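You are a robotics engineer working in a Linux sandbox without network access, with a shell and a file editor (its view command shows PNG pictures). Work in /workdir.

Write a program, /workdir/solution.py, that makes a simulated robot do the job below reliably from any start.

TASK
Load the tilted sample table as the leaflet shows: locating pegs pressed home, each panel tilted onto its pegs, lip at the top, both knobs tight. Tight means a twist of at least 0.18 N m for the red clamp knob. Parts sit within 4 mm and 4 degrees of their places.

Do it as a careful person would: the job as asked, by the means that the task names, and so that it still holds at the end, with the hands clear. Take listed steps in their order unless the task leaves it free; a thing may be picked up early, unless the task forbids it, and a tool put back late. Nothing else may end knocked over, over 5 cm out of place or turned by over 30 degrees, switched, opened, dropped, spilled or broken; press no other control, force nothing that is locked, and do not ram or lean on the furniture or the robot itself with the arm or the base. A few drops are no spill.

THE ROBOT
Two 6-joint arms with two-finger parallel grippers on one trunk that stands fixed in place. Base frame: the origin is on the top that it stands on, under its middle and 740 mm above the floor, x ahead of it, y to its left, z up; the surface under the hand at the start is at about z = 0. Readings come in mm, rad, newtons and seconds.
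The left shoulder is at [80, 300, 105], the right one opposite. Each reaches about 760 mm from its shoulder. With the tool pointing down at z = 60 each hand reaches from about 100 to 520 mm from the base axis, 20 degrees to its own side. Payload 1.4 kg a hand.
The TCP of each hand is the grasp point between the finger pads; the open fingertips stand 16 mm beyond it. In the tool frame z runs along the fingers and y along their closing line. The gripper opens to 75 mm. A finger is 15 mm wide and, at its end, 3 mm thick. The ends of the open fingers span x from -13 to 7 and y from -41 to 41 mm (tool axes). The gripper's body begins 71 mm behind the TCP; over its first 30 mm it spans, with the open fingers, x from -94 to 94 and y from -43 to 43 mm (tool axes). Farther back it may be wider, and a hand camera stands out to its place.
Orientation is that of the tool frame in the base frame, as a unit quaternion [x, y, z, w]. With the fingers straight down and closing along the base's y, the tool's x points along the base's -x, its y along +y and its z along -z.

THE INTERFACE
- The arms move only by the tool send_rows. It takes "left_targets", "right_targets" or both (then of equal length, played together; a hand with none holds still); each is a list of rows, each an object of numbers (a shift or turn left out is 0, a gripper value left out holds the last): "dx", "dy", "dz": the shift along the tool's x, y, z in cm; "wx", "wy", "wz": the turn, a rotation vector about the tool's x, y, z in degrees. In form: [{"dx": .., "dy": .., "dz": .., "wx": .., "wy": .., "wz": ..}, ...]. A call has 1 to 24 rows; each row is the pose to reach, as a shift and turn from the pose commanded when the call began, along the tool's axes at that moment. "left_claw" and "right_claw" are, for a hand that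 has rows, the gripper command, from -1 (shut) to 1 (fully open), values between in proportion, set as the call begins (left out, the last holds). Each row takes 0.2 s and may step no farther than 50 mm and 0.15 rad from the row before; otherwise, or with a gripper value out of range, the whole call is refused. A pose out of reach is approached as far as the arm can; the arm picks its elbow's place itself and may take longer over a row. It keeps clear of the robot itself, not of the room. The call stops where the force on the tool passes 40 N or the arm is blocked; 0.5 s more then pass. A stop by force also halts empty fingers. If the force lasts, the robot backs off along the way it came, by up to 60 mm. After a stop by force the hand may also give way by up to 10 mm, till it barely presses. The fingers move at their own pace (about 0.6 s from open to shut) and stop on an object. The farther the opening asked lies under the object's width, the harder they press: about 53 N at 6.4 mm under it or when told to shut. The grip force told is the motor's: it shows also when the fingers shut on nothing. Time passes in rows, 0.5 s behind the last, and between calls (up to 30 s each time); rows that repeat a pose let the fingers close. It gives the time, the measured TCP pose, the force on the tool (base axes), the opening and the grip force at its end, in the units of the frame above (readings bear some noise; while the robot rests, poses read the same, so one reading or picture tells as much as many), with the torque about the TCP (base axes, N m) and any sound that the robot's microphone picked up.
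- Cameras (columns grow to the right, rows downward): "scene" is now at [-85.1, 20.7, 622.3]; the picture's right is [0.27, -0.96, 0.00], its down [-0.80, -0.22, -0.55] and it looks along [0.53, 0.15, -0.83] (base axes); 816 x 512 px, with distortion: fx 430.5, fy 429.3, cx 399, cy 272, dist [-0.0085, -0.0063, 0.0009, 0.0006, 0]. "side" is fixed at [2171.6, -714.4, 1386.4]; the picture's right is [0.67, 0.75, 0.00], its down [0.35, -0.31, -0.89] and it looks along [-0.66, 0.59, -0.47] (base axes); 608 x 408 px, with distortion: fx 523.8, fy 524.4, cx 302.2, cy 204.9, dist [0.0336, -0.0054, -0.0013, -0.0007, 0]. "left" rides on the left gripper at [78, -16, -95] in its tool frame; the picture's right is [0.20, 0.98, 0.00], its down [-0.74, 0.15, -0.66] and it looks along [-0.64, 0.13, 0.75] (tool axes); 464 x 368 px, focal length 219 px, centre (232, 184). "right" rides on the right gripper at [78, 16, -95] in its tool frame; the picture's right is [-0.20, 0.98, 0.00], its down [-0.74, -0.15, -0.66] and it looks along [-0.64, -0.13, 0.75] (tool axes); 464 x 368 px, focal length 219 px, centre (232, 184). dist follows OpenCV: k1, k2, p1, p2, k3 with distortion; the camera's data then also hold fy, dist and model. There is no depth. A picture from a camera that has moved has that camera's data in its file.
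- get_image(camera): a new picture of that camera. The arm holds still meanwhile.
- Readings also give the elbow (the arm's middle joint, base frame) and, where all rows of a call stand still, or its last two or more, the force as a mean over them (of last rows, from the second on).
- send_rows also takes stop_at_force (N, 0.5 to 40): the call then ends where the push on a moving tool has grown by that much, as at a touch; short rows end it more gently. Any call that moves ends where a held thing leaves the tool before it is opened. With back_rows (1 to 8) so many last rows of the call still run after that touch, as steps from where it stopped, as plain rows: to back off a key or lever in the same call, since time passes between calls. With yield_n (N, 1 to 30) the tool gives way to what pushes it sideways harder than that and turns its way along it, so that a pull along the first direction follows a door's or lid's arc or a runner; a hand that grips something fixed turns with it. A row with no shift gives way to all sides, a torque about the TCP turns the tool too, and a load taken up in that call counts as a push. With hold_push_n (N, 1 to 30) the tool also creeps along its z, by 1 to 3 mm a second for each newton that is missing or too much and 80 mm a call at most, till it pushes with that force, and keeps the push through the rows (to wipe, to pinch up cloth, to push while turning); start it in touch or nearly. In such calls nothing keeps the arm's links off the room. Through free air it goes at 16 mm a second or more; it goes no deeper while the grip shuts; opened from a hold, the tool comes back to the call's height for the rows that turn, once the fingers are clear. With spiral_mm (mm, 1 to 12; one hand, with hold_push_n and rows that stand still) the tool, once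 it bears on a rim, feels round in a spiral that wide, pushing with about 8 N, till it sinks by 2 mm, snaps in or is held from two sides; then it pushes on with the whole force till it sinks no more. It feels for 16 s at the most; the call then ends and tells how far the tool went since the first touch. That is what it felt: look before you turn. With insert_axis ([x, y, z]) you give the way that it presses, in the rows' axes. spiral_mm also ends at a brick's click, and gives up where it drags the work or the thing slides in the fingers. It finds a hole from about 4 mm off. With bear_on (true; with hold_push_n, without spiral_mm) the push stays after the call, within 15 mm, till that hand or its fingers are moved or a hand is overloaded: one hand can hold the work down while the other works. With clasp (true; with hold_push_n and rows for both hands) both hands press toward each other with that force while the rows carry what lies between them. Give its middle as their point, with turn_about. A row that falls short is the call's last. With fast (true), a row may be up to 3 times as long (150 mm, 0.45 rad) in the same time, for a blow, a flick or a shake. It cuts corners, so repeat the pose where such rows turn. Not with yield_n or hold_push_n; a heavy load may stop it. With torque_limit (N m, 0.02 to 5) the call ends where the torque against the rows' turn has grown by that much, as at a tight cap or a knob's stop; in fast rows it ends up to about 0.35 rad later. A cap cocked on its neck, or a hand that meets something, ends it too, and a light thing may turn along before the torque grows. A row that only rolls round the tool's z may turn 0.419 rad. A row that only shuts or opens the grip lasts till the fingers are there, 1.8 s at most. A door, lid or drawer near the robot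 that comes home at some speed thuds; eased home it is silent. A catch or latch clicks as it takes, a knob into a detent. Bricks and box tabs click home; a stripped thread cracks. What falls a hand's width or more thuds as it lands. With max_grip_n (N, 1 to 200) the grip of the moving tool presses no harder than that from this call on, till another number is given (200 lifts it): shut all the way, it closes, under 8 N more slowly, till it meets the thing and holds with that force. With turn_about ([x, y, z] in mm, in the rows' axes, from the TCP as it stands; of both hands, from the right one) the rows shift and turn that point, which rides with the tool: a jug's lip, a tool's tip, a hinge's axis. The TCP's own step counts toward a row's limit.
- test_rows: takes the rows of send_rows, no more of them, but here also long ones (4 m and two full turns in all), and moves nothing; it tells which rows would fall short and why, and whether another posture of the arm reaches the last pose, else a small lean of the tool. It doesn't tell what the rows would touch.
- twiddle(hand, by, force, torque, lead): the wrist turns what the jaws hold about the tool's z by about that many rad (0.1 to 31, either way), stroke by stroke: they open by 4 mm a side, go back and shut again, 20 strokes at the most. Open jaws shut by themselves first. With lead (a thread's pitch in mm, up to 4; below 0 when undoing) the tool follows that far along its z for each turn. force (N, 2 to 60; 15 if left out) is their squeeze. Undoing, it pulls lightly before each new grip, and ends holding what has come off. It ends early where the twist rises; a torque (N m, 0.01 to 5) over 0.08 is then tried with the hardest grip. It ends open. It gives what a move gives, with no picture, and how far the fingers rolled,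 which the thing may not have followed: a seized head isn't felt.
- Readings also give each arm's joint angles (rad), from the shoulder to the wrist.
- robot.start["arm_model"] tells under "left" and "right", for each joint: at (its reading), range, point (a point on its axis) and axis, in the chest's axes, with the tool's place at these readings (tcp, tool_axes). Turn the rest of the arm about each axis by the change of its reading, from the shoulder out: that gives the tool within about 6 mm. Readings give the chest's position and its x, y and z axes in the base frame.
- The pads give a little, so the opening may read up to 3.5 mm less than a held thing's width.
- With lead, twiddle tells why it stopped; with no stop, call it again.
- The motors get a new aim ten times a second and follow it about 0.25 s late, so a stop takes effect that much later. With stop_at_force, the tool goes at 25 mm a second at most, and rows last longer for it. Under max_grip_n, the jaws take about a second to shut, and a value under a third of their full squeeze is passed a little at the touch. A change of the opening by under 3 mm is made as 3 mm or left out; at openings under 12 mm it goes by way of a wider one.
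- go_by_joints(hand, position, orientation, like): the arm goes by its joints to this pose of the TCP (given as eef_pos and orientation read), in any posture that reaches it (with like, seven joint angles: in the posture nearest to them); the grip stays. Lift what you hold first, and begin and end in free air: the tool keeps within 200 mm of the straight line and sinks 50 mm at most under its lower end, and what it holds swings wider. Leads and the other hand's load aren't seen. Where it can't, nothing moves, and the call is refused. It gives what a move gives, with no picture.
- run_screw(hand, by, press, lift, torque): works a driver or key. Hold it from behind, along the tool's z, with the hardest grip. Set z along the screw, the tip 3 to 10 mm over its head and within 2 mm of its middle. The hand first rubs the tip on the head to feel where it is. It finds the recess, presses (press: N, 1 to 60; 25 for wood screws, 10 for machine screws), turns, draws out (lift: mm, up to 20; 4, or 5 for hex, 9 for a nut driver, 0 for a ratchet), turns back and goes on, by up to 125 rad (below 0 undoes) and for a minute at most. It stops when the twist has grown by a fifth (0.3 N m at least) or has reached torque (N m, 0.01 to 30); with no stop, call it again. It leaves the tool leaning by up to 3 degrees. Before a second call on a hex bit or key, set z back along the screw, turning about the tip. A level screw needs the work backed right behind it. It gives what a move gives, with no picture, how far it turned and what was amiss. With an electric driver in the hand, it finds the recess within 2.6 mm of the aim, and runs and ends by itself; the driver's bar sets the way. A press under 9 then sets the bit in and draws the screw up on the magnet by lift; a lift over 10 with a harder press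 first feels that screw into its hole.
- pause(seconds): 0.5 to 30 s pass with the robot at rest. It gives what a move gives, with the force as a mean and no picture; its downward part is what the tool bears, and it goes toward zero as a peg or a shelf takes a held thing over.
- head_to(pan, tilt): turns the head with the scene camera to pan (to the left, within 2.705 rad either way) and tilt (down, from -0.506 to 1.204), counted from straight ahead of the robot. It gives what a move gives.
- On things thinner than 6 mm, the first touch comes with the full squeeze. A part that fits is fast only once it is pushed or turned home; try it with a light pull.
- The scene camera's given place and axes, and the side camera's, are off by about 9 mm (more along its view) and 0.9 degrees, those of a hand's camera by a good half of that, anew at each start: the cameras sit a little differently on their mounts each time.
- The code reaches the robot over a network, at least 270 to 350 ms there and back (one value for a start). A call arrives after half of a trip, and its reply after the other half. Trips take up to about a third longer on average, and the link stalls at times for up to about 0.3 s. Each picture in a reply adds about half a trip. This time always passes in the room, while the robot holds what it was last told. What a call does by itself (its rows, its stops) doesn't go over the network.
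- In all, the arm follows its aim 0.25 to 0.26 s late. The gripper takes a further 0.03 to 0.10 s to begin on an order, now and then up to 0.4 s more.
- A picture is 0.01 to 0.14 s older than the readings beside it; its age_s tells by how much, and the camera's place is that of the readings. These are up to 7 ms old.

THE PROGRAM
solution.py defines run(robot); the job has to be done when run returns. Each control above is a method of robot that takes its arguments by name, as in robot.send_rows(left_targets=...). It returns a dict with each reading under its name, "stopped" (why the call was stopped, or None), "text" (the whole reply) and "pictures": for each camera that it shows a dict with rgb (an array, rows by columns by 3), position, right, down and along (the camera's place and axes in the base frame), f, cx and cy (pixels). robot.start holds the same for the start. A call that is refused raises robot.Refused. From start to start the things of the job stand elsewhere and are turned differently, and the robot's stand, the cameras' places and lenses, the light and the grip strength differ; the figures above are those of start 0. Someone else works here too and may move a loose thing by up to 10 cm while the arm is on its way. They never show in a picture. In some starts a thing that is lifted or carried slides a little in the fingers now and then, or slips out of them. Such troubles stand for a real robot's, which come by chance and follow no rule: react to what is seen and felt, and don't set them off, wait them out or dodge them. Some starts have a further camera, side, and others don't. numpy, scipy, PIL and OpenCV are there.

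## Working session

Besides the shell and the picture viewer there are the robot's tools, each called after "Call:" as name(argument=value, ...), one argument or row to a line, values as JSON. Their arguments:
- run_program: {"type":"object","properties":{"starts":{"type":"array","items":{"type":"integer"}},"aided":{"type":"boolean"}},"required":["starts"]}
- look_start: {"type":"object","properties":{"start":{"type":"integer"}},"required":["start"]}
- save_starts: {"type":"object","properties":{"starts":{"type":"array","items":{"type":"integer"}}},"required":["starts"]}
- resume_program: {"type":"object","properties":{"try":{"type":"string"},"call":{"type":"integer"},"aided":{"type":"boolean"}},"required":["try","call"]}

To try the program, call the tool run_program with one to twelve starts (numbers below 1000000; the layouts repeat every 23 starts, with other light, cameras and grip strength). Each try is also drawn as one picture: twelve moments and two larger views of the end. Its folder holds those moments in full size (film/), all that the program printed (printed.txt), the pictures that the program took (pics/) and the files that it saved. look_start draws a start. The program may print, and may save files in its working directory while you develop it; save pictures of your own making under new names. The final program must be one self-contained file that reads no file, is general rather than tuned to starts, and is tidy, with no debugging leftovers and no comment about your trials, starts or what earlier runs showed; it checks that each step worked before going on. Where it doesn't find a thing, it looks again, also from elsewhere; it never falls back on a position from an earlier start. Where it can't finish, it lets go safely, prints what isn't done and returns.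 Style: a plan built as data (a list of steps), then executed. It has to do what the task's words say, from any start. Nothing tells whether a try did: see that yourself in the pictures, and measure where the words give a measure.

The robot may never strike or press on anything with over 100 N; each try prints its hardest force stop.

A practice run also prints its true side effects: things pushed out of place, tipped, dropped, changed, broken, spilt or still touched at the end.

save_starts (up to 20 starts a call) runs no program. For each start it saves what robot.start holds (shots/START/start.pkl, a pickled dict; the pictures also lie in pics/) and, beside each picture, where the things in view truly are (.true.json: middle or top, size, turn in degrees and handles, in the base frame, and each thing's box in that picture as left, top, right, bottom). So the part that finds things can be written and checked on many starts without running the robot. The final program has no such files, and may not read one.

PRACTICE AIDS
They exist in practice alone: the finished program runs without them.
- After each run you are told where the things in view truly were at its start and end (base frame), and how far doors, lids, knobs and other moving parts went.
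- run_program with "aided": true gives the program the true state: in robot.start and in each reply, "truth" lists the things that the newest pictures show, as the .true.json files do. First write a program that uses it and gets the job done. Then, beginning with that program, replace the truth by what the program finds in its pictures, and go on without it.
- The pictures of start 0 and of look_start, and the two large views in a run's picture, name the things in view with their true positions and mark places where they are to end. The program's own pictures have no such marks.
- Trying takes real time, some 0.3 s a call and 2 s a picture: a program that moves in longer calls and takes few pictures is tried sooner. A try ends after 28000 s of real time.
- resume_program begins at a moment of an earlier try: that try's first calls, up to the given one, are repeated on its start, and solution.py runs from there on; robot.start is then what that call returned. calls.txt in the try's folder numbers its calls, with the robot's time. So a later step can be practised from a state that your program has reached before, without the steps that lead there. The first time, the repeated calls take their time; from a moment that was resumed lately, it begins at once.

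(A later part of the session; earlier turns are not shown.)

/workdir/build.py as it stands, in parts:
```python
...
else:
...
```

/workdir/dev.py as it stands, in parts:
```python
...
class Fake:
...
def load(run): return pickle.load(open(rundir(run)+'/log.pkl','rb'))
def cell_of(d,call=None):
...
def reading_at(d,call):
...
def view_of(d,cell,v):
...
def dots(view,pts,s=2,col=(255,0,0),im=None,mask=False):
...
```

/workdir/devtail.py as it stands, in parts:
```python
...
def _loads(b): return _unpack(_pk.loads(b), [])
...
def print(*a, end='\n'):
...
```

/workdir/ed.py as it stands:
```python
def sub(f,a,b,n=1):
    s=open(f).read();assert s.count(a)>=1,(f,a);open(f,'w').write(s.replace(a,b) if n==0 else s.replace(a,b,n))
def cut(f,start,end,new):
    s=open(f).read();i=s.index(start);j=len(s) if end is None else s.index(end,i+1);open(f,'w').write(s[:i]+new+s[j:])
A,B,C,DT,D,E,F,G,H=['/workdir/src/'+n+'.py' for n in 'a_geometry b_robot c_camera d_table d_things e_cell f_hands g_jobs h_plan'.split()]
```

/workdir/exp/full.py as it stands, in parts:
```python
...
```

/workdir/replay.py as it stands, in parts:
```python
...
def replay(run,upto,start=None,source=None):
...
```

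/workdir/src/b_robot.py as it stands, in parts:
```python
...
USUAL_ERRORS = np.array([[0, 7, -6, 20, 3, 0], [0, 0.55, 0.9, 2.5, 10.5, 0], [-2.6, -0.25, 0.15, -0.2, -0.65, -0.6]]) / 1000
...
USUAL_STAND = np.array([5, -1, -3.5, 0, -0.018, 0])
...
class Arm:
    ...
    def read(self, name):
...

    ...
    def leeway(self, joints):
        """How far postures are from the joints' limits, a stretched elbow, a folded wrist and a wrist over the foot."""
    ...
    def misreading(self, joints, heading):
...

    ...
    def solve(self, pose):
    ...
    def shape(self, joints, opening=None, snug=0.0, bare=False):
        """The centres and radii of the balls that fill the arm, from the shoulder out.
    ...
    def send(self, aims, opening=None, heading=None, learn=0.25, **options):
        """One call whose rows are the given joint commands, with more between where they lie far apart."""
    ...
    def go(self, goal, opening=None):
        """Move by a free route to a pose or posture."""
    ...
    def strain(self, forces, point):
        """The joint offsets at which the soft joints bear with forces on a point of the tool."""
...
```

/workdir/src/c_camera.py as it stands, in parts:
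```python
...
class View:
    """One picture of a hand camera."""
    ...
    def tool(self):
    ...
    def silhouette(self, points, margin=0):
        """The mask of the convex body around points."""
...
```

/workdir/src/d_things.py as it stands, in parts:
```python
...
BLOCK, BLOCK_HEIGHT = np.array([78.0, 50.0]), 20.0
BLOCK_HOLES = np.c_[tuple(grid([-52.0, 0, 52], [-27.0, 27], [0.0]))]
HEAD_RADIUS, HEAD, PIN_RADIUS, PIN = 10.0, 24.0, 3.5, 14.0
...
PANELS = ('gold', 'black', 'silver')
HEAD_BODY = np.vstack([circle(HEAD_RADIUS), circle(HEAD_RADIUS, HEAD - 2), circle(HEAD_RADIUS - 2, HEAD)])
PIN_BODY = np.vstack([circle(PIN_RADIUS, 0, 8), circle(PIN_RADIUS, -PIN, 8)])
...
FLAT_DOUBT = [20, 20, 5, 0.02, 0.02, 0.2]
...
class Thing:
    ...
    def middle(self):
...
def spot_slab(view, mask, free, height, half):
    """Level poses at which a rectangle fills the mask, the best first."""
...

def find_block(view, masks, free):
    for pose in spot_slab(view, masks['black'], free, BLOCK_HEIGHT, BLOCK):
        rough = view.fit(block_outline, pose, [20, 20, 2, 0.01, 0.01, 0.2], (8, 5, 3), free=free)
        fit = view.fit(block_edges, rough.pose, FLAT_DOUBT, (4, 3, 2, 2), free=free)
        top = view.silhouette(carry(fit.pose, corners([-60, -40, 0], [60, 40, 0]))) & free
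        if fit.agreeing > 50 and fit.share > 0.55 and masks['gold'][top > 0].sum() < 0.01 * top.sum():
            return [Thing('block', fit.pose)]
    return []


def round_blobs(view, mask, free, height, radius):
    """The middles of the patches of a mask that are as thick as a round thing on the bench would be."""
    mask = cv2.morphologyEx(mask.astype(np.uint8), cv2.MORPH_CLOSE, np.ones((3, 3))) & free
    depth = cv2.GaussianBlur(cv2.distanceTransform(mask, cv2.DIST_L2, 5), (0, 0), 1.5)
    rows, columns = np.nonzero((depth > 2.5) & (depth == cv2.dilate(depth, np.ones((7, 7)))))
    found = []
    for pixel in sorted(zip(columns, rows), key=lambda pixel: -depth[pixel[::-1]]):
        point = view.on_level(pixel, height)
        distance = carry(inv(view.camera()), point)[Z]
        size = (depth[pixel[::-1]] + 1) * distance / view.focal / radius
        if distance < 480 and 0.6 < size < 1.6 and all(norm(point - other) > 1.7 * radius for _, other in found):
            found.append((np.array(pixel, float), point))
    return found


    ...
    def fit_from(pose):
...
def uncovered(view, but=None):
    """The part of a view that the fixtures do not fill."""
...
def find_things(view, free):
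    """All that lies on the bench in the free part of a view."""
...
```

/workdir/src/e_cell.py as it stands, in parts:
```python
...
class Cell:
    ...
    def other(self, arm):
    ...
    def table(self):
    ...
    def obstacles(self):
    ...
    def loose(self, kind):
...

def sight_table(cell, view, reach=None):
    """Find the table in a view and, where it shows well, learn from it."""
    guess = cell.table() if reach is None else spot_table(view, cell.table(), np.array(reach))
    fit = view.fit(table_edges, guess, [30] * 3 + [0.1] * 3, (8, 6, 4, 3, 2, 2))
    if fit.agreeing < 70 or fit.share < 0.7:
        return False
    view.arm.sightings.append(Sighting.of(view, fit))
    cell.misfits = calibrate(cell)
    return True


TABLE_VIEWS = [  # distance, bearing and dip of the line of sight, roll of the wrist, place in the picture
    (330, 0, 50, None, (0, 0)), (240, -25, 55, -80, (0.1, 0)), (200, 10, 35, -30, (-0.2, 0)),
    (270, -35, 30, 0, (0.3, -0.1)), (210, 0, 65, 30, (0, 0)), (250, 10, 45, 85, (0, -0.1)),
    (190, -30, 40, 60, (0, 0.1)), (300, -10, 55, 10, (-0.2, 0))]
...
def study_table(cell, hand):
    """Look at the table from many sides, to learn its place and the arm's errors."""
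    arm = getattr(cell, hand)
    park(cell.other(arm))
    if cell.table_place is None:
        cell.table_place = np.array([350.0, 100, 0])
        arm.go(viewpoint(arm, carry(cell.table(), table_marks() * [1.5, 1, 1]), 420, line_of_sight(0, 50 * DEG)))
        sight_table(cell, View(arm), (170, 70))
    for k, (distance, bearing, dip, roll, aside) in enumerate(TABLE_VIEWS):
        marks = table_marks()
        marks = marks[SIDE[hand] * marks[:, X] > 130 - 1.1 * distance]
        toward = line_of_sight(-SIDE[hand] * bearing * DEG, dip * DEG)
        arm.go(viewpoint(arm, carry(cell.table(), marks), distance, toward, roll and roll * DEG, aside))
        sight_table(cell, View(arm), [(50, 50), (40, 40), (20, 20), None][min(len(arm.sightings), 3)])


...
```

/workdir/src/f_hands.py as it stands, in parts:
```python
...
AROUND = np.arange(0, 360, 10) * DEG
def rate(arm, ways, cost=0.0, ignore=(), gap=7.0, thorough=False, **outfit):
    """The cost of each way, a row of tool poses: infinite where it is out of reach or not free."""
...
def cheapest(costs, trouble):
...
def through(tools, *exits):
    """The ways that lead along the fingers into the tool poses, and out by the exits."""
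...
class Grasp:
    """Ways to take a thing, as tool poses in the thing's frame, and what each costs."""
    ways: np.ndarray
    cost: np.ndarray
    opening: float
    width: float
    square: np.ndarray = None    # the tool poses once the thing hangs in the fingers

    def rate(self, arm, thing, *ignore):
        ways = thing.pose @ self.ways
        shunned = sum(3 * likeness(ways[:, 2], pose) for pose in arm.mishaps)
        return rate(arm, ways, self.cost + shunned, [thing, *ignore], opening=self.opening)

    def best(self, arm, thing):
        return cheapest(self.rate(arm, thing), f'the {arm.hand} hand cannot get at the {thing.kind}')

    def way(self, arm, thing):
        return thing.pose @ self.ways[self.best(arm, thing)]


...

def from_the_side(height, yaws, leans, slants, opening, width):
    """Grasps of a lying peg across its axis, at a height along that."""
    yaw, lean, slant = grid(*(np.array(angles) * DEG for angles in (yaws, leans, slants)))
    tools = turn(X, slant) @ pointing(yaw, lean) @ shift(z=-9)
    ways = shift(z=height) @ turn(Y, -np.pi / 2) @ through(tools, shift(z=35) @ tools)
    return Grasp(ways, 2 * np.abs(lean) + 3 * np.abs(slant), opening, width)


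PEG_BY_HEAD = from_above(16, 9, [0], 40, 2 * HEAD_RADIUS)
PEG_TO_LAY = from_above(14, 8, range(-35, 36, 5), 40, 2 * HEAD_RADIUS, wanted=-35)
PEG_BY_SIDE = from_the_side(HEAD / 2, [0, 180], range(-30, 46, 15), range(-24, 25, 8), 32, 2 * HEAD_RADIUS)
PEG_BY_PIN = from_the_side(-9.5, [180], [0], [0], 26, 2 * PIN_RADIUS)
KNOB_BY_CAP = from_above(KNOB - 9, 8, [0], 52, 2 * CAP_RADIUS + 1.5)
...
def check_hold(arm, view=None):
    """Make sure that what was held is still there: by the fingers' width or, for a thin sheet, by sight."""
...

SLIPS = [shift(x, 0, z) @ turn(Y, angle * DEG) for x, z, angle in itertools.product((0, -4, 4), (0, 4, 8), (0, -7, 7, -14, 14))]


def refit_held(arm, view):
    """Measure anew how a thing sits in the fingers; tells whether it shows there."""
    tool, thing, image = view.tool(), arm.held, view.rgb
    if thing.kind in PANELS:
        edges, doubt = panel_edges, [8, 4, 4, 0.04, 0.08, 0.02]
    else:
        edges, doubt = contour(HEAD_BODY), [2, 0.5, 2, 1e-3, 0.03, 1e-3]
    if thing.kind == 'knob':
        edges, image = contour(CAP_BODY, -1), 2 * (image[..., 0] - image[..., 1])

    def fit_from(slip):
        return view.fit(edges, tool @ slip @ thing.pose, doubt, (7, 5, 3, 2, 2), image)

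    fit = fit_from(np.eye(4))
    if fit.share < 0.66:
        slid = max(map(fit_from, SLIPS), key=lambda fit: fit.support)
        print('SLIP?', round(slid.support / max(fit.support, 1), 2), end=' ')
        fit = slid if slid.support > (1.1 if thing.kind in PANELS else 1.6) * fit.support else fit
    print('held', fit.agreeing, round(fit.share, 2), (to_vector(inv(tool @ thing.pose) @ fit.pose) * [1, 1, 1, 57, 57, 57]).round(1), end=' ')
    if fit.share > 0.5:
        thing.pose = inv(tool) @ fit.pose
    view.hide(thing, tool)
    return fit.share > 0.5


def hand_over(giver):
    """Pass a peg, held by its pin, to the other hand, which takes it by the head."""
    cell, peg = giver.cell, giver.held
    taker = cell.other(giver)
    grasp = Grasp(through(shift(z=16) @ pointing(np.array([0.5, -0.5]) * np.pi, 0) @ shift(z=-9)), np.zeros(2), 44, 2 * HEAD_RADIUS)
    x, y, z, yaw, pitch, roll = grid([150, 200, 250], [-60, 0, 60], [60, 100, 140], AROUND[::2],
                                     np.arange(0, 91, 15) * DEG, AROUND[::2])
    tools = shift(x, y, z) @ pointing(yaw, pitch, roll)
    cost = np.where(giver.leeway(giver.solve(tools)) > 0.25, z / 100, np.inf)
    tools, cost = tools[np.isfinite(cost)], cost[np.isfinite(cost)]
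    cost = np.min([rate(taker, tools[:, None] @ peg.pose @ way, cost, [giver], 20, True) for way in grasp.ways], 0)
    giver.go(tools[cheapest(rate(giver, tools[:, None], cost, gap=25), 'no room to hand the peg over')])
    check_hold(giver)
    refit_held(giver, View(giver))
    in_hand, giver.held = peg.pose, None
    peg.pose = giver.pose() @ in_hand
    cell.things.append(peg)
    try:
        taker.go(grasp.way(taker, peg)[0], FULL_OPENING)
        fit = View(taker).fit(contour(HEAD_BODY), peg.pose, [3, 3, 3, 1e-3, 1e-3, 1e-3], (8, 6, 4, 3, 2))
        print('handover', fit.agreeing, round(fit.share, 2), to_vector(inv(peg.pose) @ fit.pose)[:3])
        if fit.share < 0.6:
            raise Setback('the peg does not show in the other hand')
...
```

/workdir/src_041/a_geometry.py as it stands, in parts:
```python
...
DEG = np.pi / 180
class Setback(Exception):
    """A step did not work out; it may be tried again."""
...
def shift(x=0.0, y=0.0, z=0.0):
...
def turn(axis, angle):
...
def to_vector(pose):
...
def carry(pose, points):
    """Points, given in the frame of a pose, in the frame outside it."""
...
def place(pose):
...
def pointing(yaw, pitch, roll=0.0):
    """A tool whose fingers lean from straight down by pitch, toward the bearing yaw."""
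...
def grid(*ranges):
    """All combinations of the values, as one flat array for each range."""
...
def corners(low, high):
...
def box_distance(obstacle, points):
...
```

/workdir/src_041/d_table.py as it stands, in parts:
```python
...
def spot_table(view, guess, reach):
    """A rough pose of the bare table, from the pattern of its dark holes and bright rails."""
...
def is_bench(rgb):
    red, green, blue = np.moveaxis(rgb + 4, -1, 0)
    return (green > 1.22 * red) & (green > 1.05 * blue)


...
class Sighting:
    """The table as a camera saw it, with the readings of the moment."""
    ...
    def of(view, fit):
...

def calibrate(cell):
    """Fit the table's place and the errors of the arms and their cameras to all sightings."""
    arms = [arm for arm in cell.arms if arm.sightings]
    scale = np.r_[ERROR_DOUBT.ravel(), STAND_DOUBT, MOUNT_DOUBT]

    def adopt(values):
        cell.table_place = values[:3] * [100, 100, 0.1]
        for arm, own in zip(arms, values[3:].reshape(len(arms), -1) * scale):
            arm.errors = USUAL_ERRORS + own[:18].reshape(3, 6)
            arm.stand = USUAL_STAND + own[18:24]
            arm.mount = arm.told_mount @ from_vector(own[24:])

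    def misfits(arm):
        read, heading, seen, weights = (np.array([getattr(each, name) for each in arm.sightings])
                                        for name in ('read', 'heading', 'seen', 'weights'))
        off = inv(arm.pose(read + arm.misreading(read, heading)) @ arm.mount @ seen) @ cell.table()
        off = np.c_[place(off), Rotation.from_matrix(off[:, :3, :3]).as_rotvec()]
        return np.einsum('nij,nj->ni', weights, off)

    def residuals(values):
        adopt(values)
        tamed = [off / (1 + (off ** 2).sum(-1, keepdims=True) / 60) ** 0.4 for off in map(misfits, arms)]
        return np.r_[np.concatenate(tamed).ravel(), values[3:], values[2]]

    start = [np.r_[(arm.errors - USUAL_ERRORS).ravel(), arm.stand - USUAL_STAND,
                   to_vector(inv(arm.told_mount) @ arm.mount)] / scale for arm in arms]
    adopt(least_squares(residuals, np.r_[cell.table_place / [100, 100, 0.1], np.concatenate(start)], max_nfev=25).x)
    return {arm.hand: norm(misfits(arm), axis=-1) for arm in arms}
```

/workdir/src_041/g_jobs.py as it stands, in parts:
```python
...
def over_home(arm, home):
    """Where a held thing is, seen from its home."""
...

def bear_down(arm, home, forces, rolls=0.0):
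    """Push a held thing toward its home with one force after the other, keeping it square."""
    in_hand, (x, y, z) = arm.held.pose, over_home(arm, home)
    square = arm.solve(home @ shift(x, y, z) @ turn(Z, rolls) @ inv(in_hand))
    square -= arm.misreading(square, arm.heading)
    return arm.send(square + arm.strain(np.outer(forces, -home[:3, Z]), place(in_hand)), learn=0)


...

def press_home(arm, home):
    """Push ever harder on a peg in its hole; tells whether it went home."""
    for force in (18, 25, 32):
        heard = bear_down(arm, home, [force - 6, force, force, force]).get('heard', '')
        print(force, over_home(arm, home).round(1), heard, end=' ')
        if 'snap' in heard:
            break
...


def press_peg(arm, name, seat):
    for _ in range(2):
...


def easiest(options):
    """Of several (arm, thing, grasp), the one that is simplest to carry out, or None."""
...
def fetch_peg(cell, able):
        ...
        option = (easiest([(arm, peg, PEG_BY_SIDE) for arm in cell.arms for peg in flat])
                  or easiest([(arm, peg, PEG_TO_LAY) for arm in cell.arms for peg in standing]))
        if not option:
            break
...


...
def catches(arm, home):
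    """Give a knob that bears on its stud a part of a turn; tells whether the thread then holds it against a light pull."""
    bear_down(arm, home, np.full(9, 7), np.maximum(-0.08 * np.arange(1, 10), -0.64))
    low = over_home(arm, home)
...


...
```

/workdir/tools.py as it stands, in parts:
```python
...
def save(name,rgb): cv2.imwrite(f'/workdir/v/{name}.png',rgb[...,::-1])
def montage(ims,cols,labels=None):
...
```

```bash
cd /workdir && export OMP_NUM_THREADS=1 && cat > e4.py <<'E'
from ed import *
sub(DT,'return (green > 1.22 * red) & (green > 1.05 * blue)','return (green ** 2 > 1.27 * red * blue) & (green > 1.08 * red) & (green > blue)')
cut(D,'def find_block(','def round_blobs','''def blotches(view, block, free):
    """The share of a block's top, away from its holes and what may stand in them, that is not of one colour."""
    top = view.silhouette(carry(block, corners([-70, -42, 0], [70, 42, 0]))) & free
    for hole in BLOCK_HOLES:
        top &= 1 - view.silhouette(carry(block, HEAD_BODY + hole), 3)
    if top.sum() < 200:
        return 1.0
    plain = np.median(view.rgb[top > 0], 0)
    return np.mean(norm(view.rgb[top > 0] - plain, axis=-1) > 0.35 * norm(plain))


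def find_block(view, masks, free):
    for pose in spot_slab(view, masks['black'], free, BLOCK_HEIGHT, BLOCK):
        rough = view.fit(block_outline, pose, [20, 20, 2, 0.01, 0.01, 0.2], (8, 5, 3), free=free)
        fit = view.fit(block_edges, rough.pose, FLAT_DOUBT, (4, 3, 2, 2), free=free)
        if fit.agreeing > 50 and fit.share > 0.55: _BL.append((fit.pose[:3,3].round(),fit.agreeing,round(fit.share,2),round(blotches(view,fit.pose,free),3)))
        if fit.agreeing > 50 and fit.share > 0.55 and blotches(view, fit.pose, free) < 0.03:
            return [Thing('block', fit.pose)]
    return []
_BL=[]

''')
E
python3 e4.py; cat > t18.py <<'E'
import dev
from dev import *
L=pickle.load(open('layouts.pkl','rb'))
for k in map(int,sys.argv[1:]):
    run='41_%d'%k;d=load(run)
    ks=sorted(k for k,v in d['ck'].items() if 'peg 6' in v[0]);c=cell_of(d,ks[0])
    first=[k for k,v in d['ck'].items() if 'survey the right' in v[0]][0]
    dev.find_pegs=lambda *a:[];true=[t[1] for t in L[k] if 'block' in t[0]][0];good=[]
    for v in [v for v in d['views'] if first<v['call']][:30]:
        w=view_of(d,c,v);dev._BL.clear();find_things(w,uncovered(w))
        for b in dev._BL:
            if norm(b[0][:2]-true[:2])>15: print('  FALSE',run,v['call'],*b)
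            else: good.append((b[1],float(b[3])))
    print(run,true,good)
E
python3 t18.py 1 5 6 7 9 > o1.txt & python3 t18.py 8 10 11 12 14 22 > o2.txt; wait; cat o1.txt o2.txt;  python3 t15.py b_new.pkl
```

```text
41_1 [327.0, -152.0, 10.0] [(59, 0.0), (114, 0.0), (113, 0.0), (81, 0.0), (52, 0.003), (65, 0.003), (93, 0.0), (110, 0.0), (91, 0.0), (92, 0.0), (91, 0.0), (94, 0.002), (68, 0.0), (67, 0.0), (67, 0.0), (67, 0.0), (68, 0.0), (70, 0.0)]
41_5 [315.0, -170.0, 10.0] [(87, 0.0), (91, 0.0), (106, 0.0), (99, 0.0), (75, 0.006), (116, 0.0), (83, 0.0), (83, 0.083), (84, 0.093), (69, 0.0), (73, 0.0), (83, 0.085)]
41_6 [265.0, -220.0, 10.0] [(84, 0.0), (134, 0.0), (93, 0.0), (114, 0.0), (97, 0.0), (88, 0.0), (104, 0.0), (54, 0.0), (89, 0.0), (60, 0.0)]
41_7 [233.0, -71.0, 10.0] [(107, 0.0), (61, 0.0), (96, 0.0), (98, 0.0), (117, 0.0)]
41_9 [315.0, -270.0, 10.0] [(68, 0.0), (109, 0.0), (92, 0.0), (61, 0.0), (93, 0.0), (62, 0.0), (100, 0.0), (114, 0.0), (84, 0.0)]
41_8 [315.0, -220.0, 10.0] [(93, 0.0), (86, 0.0), (143, 0.0), (57, 0.0), (59, 0.0), (125, 0.0), (81, 0.0)]
41_10 [319.0, -177.0, 10.0] [(65, 0.0), (92, 0.0), (117, 0.0), (58, 0.0), (65, 0.001), (73, 0.0), (86, 0.0), (81, 0.0), (99, 0.0), (91, 0.111), (74, 0.0)]
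41_11 [265.0, -220.0, 10.0] [(84, 0.0), (85, 0.0), (110, 0.0), (90, 0.0), (84, 0.0), (78, 0.0), (113, 0.0), (103, 0.0)]
41_12 [221.0, -200.0, 10.0] [(115, 0.0), (75, 0.0), (67, 0.0), (100, 0.0), (106, 0.0)]
41_14 [160.0, -124.0, 10.0] [(108, 0.0), (65, 0.002), (118, 0.0), (123, 0.0), (97, 0.0), (101, 0.001), (92, 0.0), (96, 0.0)]
  FALSE 41_22 65 [ 451. -297.   23.] 54 0.64 0.251
41_22 [248.0, -340.0, 10.0] [(111, 0.0), (113, 0.0), (64, 0.0), (101, 0.0), (128, 0.0), (105, 0.0)]
163 missed 4 false 0 heading 3 1 [0.19 0.91 2.88] time 20.303043127059937
```

```bash
cd /workdir && export OMP_NUM_THREADS=1 && cat > e5.py <<'E'
from ed import *
import re
s=open(D).read();s=re.sub(r'        if fit.agreeing > 50 and fit.share > 0.55: _BL.*\n','',s).replace('    return []\n_BL=[]\n','    return []\n\n').replace('free) < 0.03:','free) < 0.05:');open(D,'w').write(s)
cut(DT,'    start = [np.r_',None,'''    present = np.concatenate([np.r_[(arm.errors - USUAL_ERRORS).ravel(), arm.stand - USUAL_STAND,
                                    to_vector(inv(arm.told_mount) @ arm.mount)] / scale for arm in arms])
    starts = [np.r_[cell.table_place / [100, 100, 0.1], share * present] for share in ((1, 0) if afresh else (1,))]
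    adopt(min((least_squares(residuals, start, max_nfev=25) for start in starts), key=lambda result: result.cost).x)
    return {arm: norm(misfits(arm), axis=-1) for arm in arms}


''')
sub(DT,'''def calibrate(cell):
    """Fit the table's place and the errors of the arms and their cameras to all sightings."""''','''def calibrate(cell, afresh=False):
    """Fit the table's place and the errors of the arms and their cameras to all sightings; gives the misfits."""''')
cut(E,'def sight_table(','TABLE_VIEWS','''def sight_table(cell, view, reaches):
    """Find the table in a view, seeking ever farther from its supposed place, and learn from it where it shows well."""
    for reach in reaches:
        guess = cell.table() if reach is None else spot_table(view, cell.table(), np.array(reach))
        fit = view.fit(table_edges, guess, [30] * 3 + [0.1] * 3, (8, 6, 4, 3, 2, 2))
        if fit.agreeing >= 70 and fit.share >= 0.7:
            view.arm.sightings.append(Sighting.of(view, fit))
            calibrate(cell)
            return


''')
sub(E,'''    if cell.table_place is None:
        cell.table_place = np.array([350.0, 100, 0])
''','''    if not any(each.sightings for each in cell.arms):
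        cell.table_place = np.array([350.0, 100, 0])
''')
sub(E,'sight_table(cell, View(arm), (170, 70))','sight_table(cell, View(arm), [(170, 70)])')
sub(E,'''    for k, (distance, bearing, dip, roll, aside) in enumerate(TABLE_VIEWS):''','''    for distance, bearing, dip, roll, aside in TABLE_VIEWS:''')
sub(E,'''        sight_table(cell, View(arm), [(50, 50), (40, 40), (20, 20), None][min(len(arm.sightings), 3)])
''','''        sight_table(cell, View(arm), [None, (20, 20), (50, 50), (170, 70)][max(3 - len(arm.sightings), 0):][:3]
                    if len(arm.sightings) > 1 else [(50, 50), (170, 70)])
    misfits = calibrate(cell, afresh=True)[arm] if arm.sightings else np.array([])
    print('misfits', misfits.round(1), cell.table_place)
    if (misfits < 4).sum() < 6:
        raise Setback(f'the views of the {hand} camera do not agree')
''')
sub(E,'''[None, (20, 20), (50, 50), (170, 70)][max(3 - len(arm.sightings), 0):][:3]
                    if len(arm.sightings) > 1 else [(50, 50), (170, 70)])''','''[None, (20, 20), (50, 50)] if len(arm.sightings) > 2 else [(50, 50), (170, 70)])''')
# pressing with a rocking motion
cut(G,'def bear_down(','TAPS =','''def bear_down(arm, home, forces, turned=np.eye(4)):
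    """Push a held thing toward its home with one force after the other, keeping it square or turned as told."""
    in_hand, (x, y, z) = arm.held.pose, over_home(arm, home)
    square = arm.solve(home @ shift(x, y, z) @ turned @ inv(in_hand))
    square -= arm.misreading(square, arm.heading)
    return arm.send(square + arm.strain(np.outer(forces, -home[:3, Z]), place(in_hand)), learn=0)


''')
cut(G,'def press_home(','def press_peg','''ROCKING = turn(Z, AROUND[::4]) @ turn(X, 0.045) @ turn(Z, -AROUND[::4])
PRESSES = [([12, 18, 18, 18], np.eye(4)), ([19, 25, 25, 25], np.eye(4)), ([26, 32, 32, 32], np.eye(4)),
           ([26] * len(ROCKING), ROCKING), ([26, 32, 32, 32], np.eye(4))]


def press_home(arm, home):
    """Push ever harder on a peg in its hole, and rock it where it jams; tells whether it went home."""
    for forces, turned in PRESSES:
        heard = bear_down(arm, home, forces, turned).get('heard', '')
        print(forces[-1], over_home(arm, home).round(1), heard, end=' ')
        if 'snap' in heard:
            break
    bear_down(arm, home, [forces[-1] / 2, 0, 0])
    print(arm.hand, over_home(arm, home).round(1))
    return 'snap' in heard or over_home(arm, home)[Z] < -2


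''')
sub(G,'bear_down(arm, home, np.full(9, 7), np.maximum(-0.08 * np.arange(1, 10), -0.64))','bear_down(arm, home, np.full(9, 7), turn(Z, np.maximum(-0.08 * np.arange(1, 10), -0.64)))')
sub(F,'''SLIPS = [shift(x, 0, z) @ turn(Y, angle * DEG) for x, z, angle in itertools.product((0, -4, 4), (0, 4, 8), (0, -7, 7, -14, 14))]''','''SLIPS = [shift(x, 0, z) @ turn(Y, angle * DEG)
         for x, z, angle in itertools.product((0, -4, 4, -8, 8), (0, 4, 8), (0, -7, 7, -14, 14, -24, 24))]''')
E
python3 e5.py; grep -n "SLIP?" runs/041_*/out.txt | cut -c1-260; grep -h -B1 -A3 "not show" runs/041_start14/out.txt | cut -c1-300
```

```text
runs/041_start1/out.txt:8:SLIP? 1.33 held 9 0.64 [ 1.1  0.2  0.2 -0.   0.  -0. ] table 66 0.8 [-0.5 -0.  -0.3] 0: -0.6 -0.1 12.3 > 8.8; 1: -1.8 -0.1 12.7 > 12.6; 2: 0.1 -0.8 9.6 > 8.4; 18 [ 1.2 -1.4  2.4]  25 [ 1.7 -2.2 -2.8] snap right [ 2.6 -1.6 -2. ]
runs/041_start11/out.txt:12:SLIP? 1.43 held 8 0.62 [ 1.8  0.3  0.5 -0.   0.1  0. ] table 142 0.85 [-0.7 -0.6 -0.1] 0: 1.1 -1.0 9.5 > 6.7; 18 [ 1.4 -2.6 -0.5]  25 [ 2.5 -2.1 -5.5] snap right [ 2.7 -1.9 -3.6]
runs/041_start11/out.txt:37:SLIP? 3.04 held 309 0.92 [ 1.6 -1.1 -4.2  0.1  0.3 -0.1] held 228 0.68 [-0.2 -0.2 -0.1 -0.3 -0.1  0.2] table 43 0.88 [-0.4 -1.  -0.6] [ 0.2 24.4 40.9 12.   0.5 -0.6] [ 0.3 12.   8.  11.7  0.3  0.2] held 299 0.89 [ 0.2 -0.1  0.6 -0.2
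runs/041_start14/out.txt:17:SLIP? 2.36 held 28 0.58 [-12.4  -0.    2.6   0.  -14.1   0. ] handover 20 0.42 [-1.39 -0.97 -0.28]
runs/041_start22/out.txt:14:SLIP? 1.17 held 19 0.61 [ 1.5  1.   0.4 -0.   0.3  0. ] handover 42 0.88 [-1.91 -0.22 -1.59]
runs/041_start4/out.txt:8:SLIP? 3.59 held 4 0.13 [-11.2  -0.1  -7.9   0.   13.8   0. ] table 20 0.22 [-2.4 -4.2 -7.7] 0: -0.5 -1.7 18.9 > 19.0; 1: -1.2 0.8 19.4 > 19.0; 2: 0.1 -1.2 19.3 > 19.3; 3: 1.5 1.2 19.2 > 18.1; 4: -0.3 0.6 19.0 > 19.1; 5: 1.3 6.5 18.9 >
runs/041_start4/out.txt:10:SLIP? 1.5 held 1 0.03 [-0.6  0.   1.5 -0.  -0.  -0. ] handover 9 0.19 [-2.99 -2.42 -0.44]
runs/041_start4/out.txt:14:SLIP? 2.89 held 2 0.04 [-10.2  -0.    1.6  -0.  -14.   -0. ] handover 28 0.58 [-7.37  3.6  -2.54]
runs/041_start5/out.txt:17:SLIP? 1.2 held 9 0.64 [ 0.4  0.1  0.7 -0.   0.1  0. ] table 199 0.77 [-0.3 -0.1 -0.3] 0: 1.1 -0.4 8.8 > 8.3; 18 [ 0.5 -0.3  3.9]  25 [ 0.7  0.2 -1.3] snap left [ 1.4  0.2 -0.8]
runs/041_start5/out.txt:21:SLIP? 1.27 held 9 0.64 [-0.1  0.2  0.5 -0.   0.1 -0. ] table 189 0.83 [-0.2  0.4 -0.3] 0: -2.7 -3.8 12.9 > 13.1; 1: 0.3 -0.7 8.1 > 5.4; 18 [-0.6 -1.4  3.1]  25 [-0.2 -1.5 -1.3] snap left [ 0.2 -0.5 -0.6]
runs/041_start5/out.txt:26:SLIP? 1.08 held 8 0.62 [ 0.1  0.   0.4 -0.   0.1 -0. ] table 127 0.88 [-0.5 -0.2 -0.3] 0: -5.2 -0.7 12.0 > 13.4; 1: -1.4 0.4 12.5 > 13.2; 2: 0.1 -1.1 7.3 > 5.5; 18 [ 0.4 -1.3  3.2]  25 [-0.3 -1.1 -1. ] snap left [ 0.8 -1.4 -0.3]
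runs/041_start6/out.txt:8:SLIP? 1.35 held 8 0.53 [ 0.7  0.3  0.7 -0.   0.2  0. ] table 90 0.91 [-0.4 -0.4  0.2] 0: -0.1 -0.8 9.4 > 8.3; 18 [ 0.5 -0.6  3.4]  25 [ 0.9 -1.2 -2. ] snap right [ 0.4 -0.5 -0.4]
SLIP? 2.36 held 28 0.58 [-12.4  -0.    2.6   0.  -14.1   0. ] handover 20 0.42 [-1.39 -0.97 -0.28]
Setback in "press peg 2 home": the peg does not show in the other hand.
put peg [238. -28.   9.]
held 30 0.88 [-1.   0.1  1.   0.  -0.   0. ] handover 45 0.94 [ 1.29 -1.05 -2.16]
held 16 1.0 [ 0.7  0.3  1.4 -0.   0.2  0. ] table 177 0.89 [ 0.4 -0.3  0.2] 0: -1.5 -0.3 12.4 > 12.3; 1: -1.8 -0.8 12.1 > 12.3; 2: 0.5 -0.3 8.0 > 7.6; 18 [-0.   0.4  2.9]  25 [ 0.4  0.5 -1.7] snap left [ 0.7 -0.3 -1.3]
--
NOT DONE press peg 1 home
setbacks: ['"press peg 2 home": the peg does not show in the other hand.', '"press peg 1 home": no free spot for the peg.', '"press peg 1 home": no free spot for the peg.', '"press peg 1 home": no free spot for the peg.', '"press peg 1 home": no free spot for the peg.', '"press peg 1 home": no free 
```

```bash
cd /workdir && export OMP_NUM_THREADS=1 && cat > t19.py <<'E'
from dev import *
d=load('41_9');c=cell_of(d)
for a in c.arms: a.mishaps=[]
c.reading=reading_at(d,d['first']+len(d['log'])-1)
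print([(t.kind,t.middle().round()) for t in c.things],c.table_place)
peg=c.loose('peg')[0];arm=c.right;print(np.degrees(np.arctan2(*peg.pose[1::-1,Z])))
for name,g in (('pin',PEG_BY_PIN),('side',PEG_BY_SIDE)):
    ways=peg.pose@g.ways;q=arm.solve(ways);room=arm.leeway(q).min(-1)
    for k in np.flatnonzero(room>0.035):
        cen,r=arm.shape(q[k],opening=g.opening,snug=8)
        gaps=[(round((box_distance(ob,cen)-r).min(),1),getattr(n,'kind',n),int((box_distance(ob,cen)-r).min(0).argmin())-13) for n,ob in c.obstacles() if n is not peg and n!='right']
        print(name,k,round(room[k],2),sorted(gaps)[:2],round((cen[...,2]-r).min(),1))
E
python3 t19.py | sed 's/np.float64//g' | head -60
```

```text
[('silver', array([238., 275.,  32.])), ('gold', array([452., 332.,  33.])), ('block', array([ 317., -268.,   20.])), ('black', array([ 498., -205.,   31.])), ('knob', array([ 546., -303.,   20.])), ('knob', array([ 577., -427.,   19.])), ('peg', array([ 385., -217.,   10.]))] [380.71  52.41   0.01]
63.31355962778937
side 0 0.05 [((-47.5), 'table', -2), ((-27.3), 'table', 16)] -1.4
side 7 0.4 [((-29.2), 'table', 0), ((-23.2), 'table', 0)] 3.1
side 8 0.3 [((-29.8), 'table', 3), ((-23.8), 'table', 3)] 5.2
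side 9 0.19 [((-37.3), 'table', -2), ((-31.2), 'table', -2)] 7.4
side 10 0.06 [((-52.4), 'table', -2), ((-47.6), 'table', -2)] 9.8
side 14 0.7 [((-18.0), 'table', 0), ((-10.9), 'peg 6', 3)] 4.2
side 15 0.58 [((-14.6), 'table', 0), ((-10.6), 'peg 6', 11)] 6.2
side 16 0.45 [((-9.9), 'table', 0), ((-4.4), 'peg 6', 11)] 8.5
side 17 0.31 [((-16.4), 'table', -2), ((-5.6), 'table', 11)] 10.9
side 18 0.16 [((-18.7), 'table', 3), ((-8.2), 'table', 11)] 8.5
side 21 0.56 [((0.1), 'block', 55), ((4.1), 'peg 6', 11)] 3.3
side 22 0.68 [((1.4), 'block', 51), ((7.9), 'peg 6', 11)] 5.4
side 23 0.67 [((1.9), 'block', 51), ((12.2), 'table', 11)] 7.6
side 24 0.53 [((2.7), 'block', 51), ((8.7), 'table', 11)] 10.0
side 25 0.38 [((3.9), 'table', 11), ((5.0), 'block', 51)] 7.6
side 26 0.21 [((1.3), 'table', 11), ((6.3), 'block', 48)] 5.4
side 27 0.04 [((2.1), 'black', 38), ((5.3), 'table', 11)] 3.3
side 28 0.37 [((-1.6), 'block', 55), ((27.1), 'black', 30)] 2.9
side 29 0.49 [((0.8), 'block', 51), ((24.4), 'black', 30)] 4.9
side 30 0.61 [((1.1), 'block', 51), ((21.9), 'black', 30)] 7.1
side 31 0.72 [((1.8), 'block', 51), ((17.5), 'black', 34)] 9.5
side 32 0.56 [((3.6), 'block', 51), ((13.1), 'black', 34)] 7.1
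side 33 0.4 [((6.1), 'block', 48), ((9.6), 'black', 34)] 4.9
side 34 0.23 [((5.1), 'black', 38), ((6.9), 'block', 48)] 2.9
side 35 0.21 [((-20.8), 'block', 20), ((28.5), 'black', 26)] -0.3
side 36 0.33 [((-17.8), 'block', 20), ((26.9), 'black', 30)] 2.8
side 37 0.44 [((-15.0), 'block', 20), ((24.1), 'black', 30)] 5.5
side 38 0.51 [((-12.6), 'block', 20), ((21.4), 'black', 34)] 8.0
side 39 0.46 [((-10.5), 'block', 20), ((16.7), 'black', 34)] 7.1
side 40 0.41 [((-8.9), 'block', 20), ((12.7), 'black', 34)] 4.9
side 41 0.37 [((-7.8), 'block', 20), ((8.0), 'black', 38)] 2.9
side 42 0.05 [((-16.2), 'block', 6), ((29.8), 'black', 48)] -1.4
side 43 0.05 [((-16.1), 'block', 6), ((28.7), 'black', 51)] 4.3
side 44 0.05 [((-10.5), 'block', 6), ((27.2), 'black', 55)] 6.7
side 45 0.06 [((-5.1), 'block', 6), ((24.9), 'black', 59)] 9.1
side 46 0.08 [((-3.9), 'block', 11), ((21.5), 'black', 59)] 6.7
side 47 0.1 [((-3.2), 'block', 11), ((17.0), 'black', 15)] 4.3
side 48 0.13 [((-4.0), 'block', 3), ((11.4), 'black', 15)] -1.4
side 54 0.04 [((2.9), 'block', 26), ((14.8), 'black', 64)] 5.2
side 55 0.08 [((3.5), 'block', 26), ((8.3), 'black', 64)] 3.1
```

```bash
cd /workdir && export OMP_NUM_THREADS=1 && cat > e6.py <<'E'
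from ed import *
sub(F,'''    square: np.ndarray = None    # the tool poses once the thing hangs in the fingers
''','''    square: np.ndarray = None    # the tool poses once the thing hangs in the fingers
    gap: float = 7.0
''')
sub(F,'[thing, *ignore], opening=self.opening)','[thing, *ignore], self.gap, opening=self.opening)')
cut(F,'def from_the_side(','PEG_BY_HEAD =','''def from_the_side(heights, yaws, leans, slants, opening, width):
    """Grasps of a lying peg across its axis, at heights along that."""
    height, yaw, lean, slant = grid(heights, *(np.array(angles) * DEG for angles in (yaws, leans, slants)))
    tools = turn(X, slant) @ pointing(yaw, lean) @ shift(z=-9)
    ways = shift(z=height)[:, None] @ turn(Y, -np.pi / 2) @ through(tools, shift(z=35) @ tools)
    return Grasp(ways, 2 * np.abs(lean) + 3 * np.abs(slant) + np.abs(height - np.mean(heights)) / 10, opening, width)


''')
sub(F,'''PEG_BY_SIDE = from_the_side(HEAD / 2, [0, 180], range(-30, 46, 15), range(-24, 25, 8), 32, 2 * HEAD_RADIUS)
PEG_BY_PIN = from_the_side(-9.5,''','''PEG_BY_SIDE = from_the_side([12], [0, 180], range(-30, 46, 15), range(-24, 25, 8), 32, 2 * HEAD_RADIUS)
PEG_IN_A_CORNER = replace(from_the_side([6, 12, 18], [0, 180], range(-40, 51, 10), range(-32, 33, 8), 27, 2 * HEAD_RADIUS), gap=2)
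PEG_BY_PIN = from_the_side([-9.5],''')
sub(G,'''                  or easiest([(arm, peg, PEG_TO_LAY) for arm in cell.arms for peg in standing]))''','''                  or easiest([(arm, peg, PEG_TO_LAY) for arm in cell.arms for peg in standing])
                  or easiest([(arm, peg, PEG_IN_A_CORNER) for arm in cell.arms for peg in flat]))''')
cut(F,'SLIPS =','def refit_held','''SLIPS = [shift(x, 0, z + 9) @ turn(Y, angle * DEG) @ shift(z=-9)
         for x, z, angle in itertools.product((0, -5, 5), (0, 4, 8), (0, -7, 7, -14, 14, -23, 23, -33, 33, -45, 45))]


''')
sub(F,'''        slid = max(map(fit_from, SLIPS), key=lambda fit: fit.support)
        print('SLIP?', round(slid.support / max(fit.support, 1), 2), end=' ')
        fit = slid if slid.support > (1.1 if thing.kind in PANELS else 1.6) * fit.support else fit
''','''        slid = max(map(fit_from, SLIPS), key=merit)
        print('SLIP?', round(merit(slid) / max(merit(fit), 0.1), 2), end=' ')
        fit = slid if merit(slid) > (1.15 if thing.kind in PANELS else 2) * merit(fit) else fit
''')
sub(F,'''    fit = fit_from(np.eye(4))
''','''    def merit(fit):
        return fit.support * fit.share

    fit = fit_from(np.eye(4))
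''')
E
python3 e6.py; cat >> t19.py <<'E'
print(np.sort(PEG_IN_A_CORNER.rate(arm,peg))[:10])
E
python3 t19.py | tail -1
cat > t20.py <<'E'
from replay import *
import dev
from dev import *
d=load('41_14');print([(v['call'],v['hand'][0]) for v in d['views']][60:90], {k:v[0] for k,v in d['ck'].items()})
E
python3 t20.py
```

```text
[3.26 3.6  3.64 3.66 3.76 3.82 3.92 3.98 4.17 4.2 ]
[] {0: 'study the table with the left hand', 20: 'survey the left of the bench', 30: 'study the table with the right hand', 49: 'survey the right of the bench', 65: 'press peg 6 home', 81: 'press peg 5 home', 97: 'press peg 4 home', 113: 'press peg 3 home', 144: 'press peg 2 home', 202: 'press peg 1 home'}
```

```bash
cd /workdir && export OMP_NUM_THREADS=1 && cat > t20.py <<'E'
from replay import *
import dev
from dev import *
d=load('41_14');vs=[(v['call'],v['hand'][0]) for v in d['views'] if 144<v['call']<202];print(vs)
E
python3 t20.py; python3 build.py exp/full.py; grep -c "" solution.py
```

```text
[(148, 'r'), (157, 'r'), (159, 'l'), (168, 'r'), (170, 'r'), (177, 'r'), (179, 'l'), (188, 'l')]
2077
```

```bash
cd /workdir && export OMP_NUM_THREADS=1 && cat > t20.py <<'E'
from replay import *
import dev
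from dev import *
ns,c0,fr=replay('41_14',156);c=dev._loads(ns['_freeze'](c0));c.robot=Fake(None);d=load('41_14')
arm=c.right;v=view_of(d,c,157);before=arm.held.pose
refit_held(arm,v);print(to_vector(before),to_vector(arm.held.pose))
im=dots(v,carry(v.tool()@arm.held.pose,np.vstack([HEAD_BODY,PIN_BODY])))
v2=view_of(d,c,159);im2=dots(v2,carry(v.tool()@arm.held.pose,np.vstack([HEAD_BODY,PIN_BODY])))
save('a',montage([im,im2],2))
E
python3 t20.py
```

```text
SLIP? 11.12 held 39 0.81 [-13.3  -0.4   1.8   0.  -45.1   0. ] [9.46 0.   8.76 0.   1.57 0.  ] [11.27 -0.36 22.1   0.    0.78 -0.  ]
```

View /workdir/v/a.png

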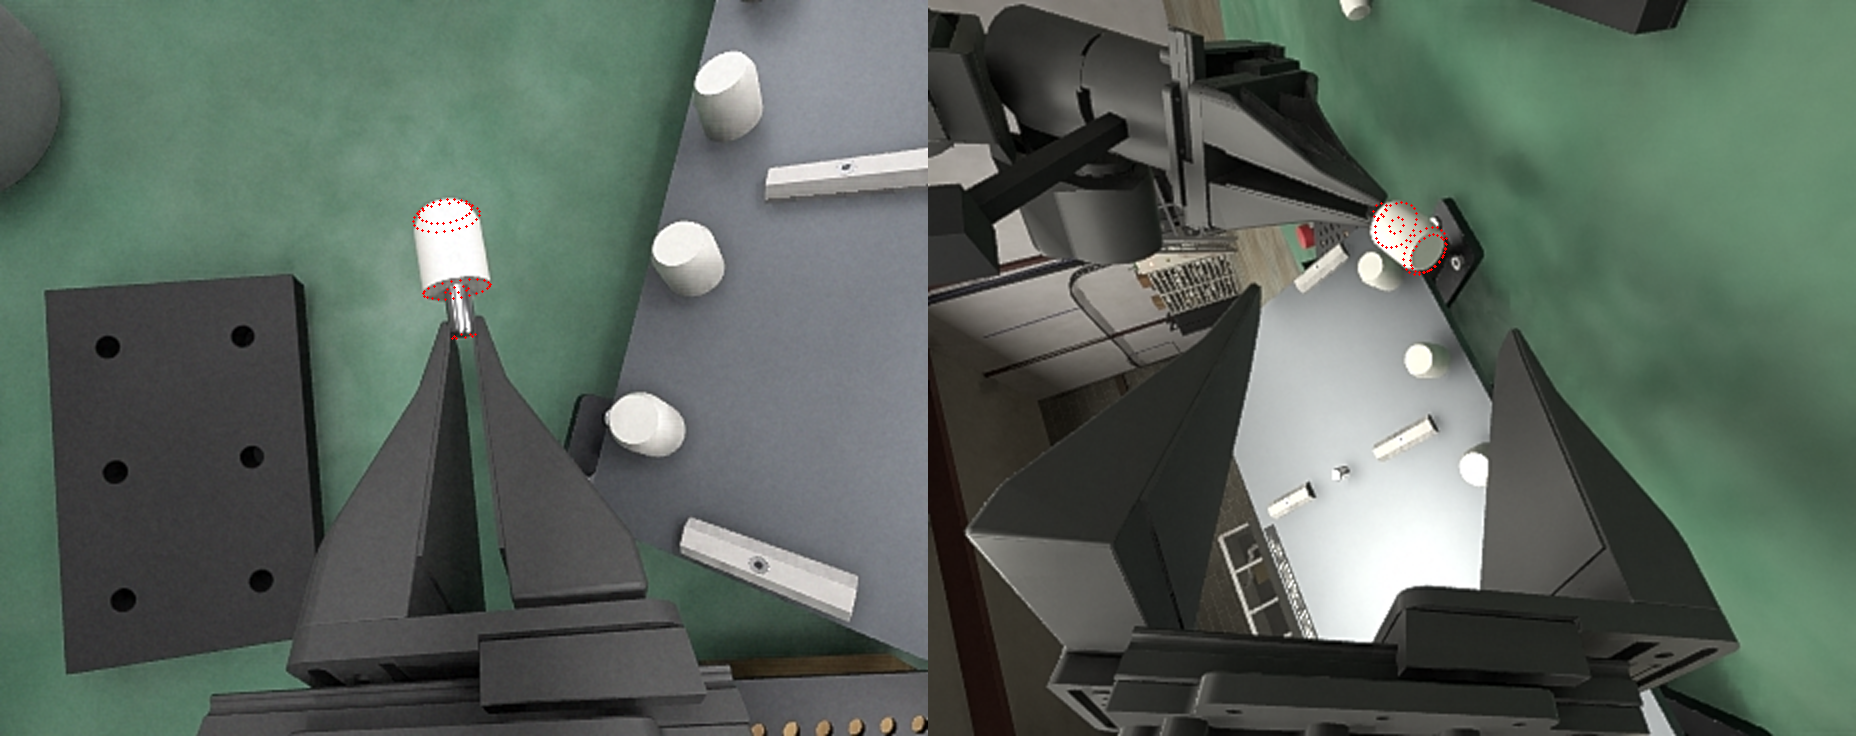

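```bash
cd /workdir && export OMP_NUM_THREADS=1 && cat > e7.py <<'E'
from ed import *
cut(F,'def hand_over(','    in_hand, giver.held','''PEG_FROM_HAND = Grasp(through(shift(z=16) @ pointing(np.array([0.5, -0.5]) * np.pi, 0) @ shift(z=-9)), np.zeros(2),
                      44, 2 * HEAD_RADIUS)


def hold_out(giver):
    """Hold a peg where the other hand can get at its head."""
    peg, taker = giver.held, giver.cell.other(giver)
    x, y, z, yaw, pitch, roll = grid([150, 200, 250], [-60, 0, 60], [60, 100, 140], AROUND[::2],
                                     np.arange(0, 91, 15) * DEG, AROUND[::2])
    tools = shift(x, y, z) @ pointing(yaw, pitch, roll)
    tools = tools[giver.leeway(giver.solve(tools)) > 0.25]
    for _ in range(3):
        planned = peg.pose
        cost = np.min([rate(taker, tools[:, None] @ planned @ way, tools[:, Z, 3] / 100, [giver], 20, True)
                       for way in PEG_FROM_HAND.ways], 0)
        giver.go(tools[cheapest(rate(giver, tools[:, None], cost, gap=25), 'no room to hand the peg over')])
        check_hold(giver)
        refit_held(giver, View(giver))
        if norm(peg.pose[:3, Z] - planned[:3, Z]) < 0.2:
            return


def hand_over(giver):
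    """Pass a peg, held by its pin, to the other hand, which takes it by the head."""
    cell, peg, grasp = giver.cell, giver.held, PEG_FROM_HAND
    taker = cell.other(giver)
    hold_out(giver)
''')
E
python3 e7.py; python3 build.py exp/full.py; python3 -c "import solution"
```

```text
(no output)
```

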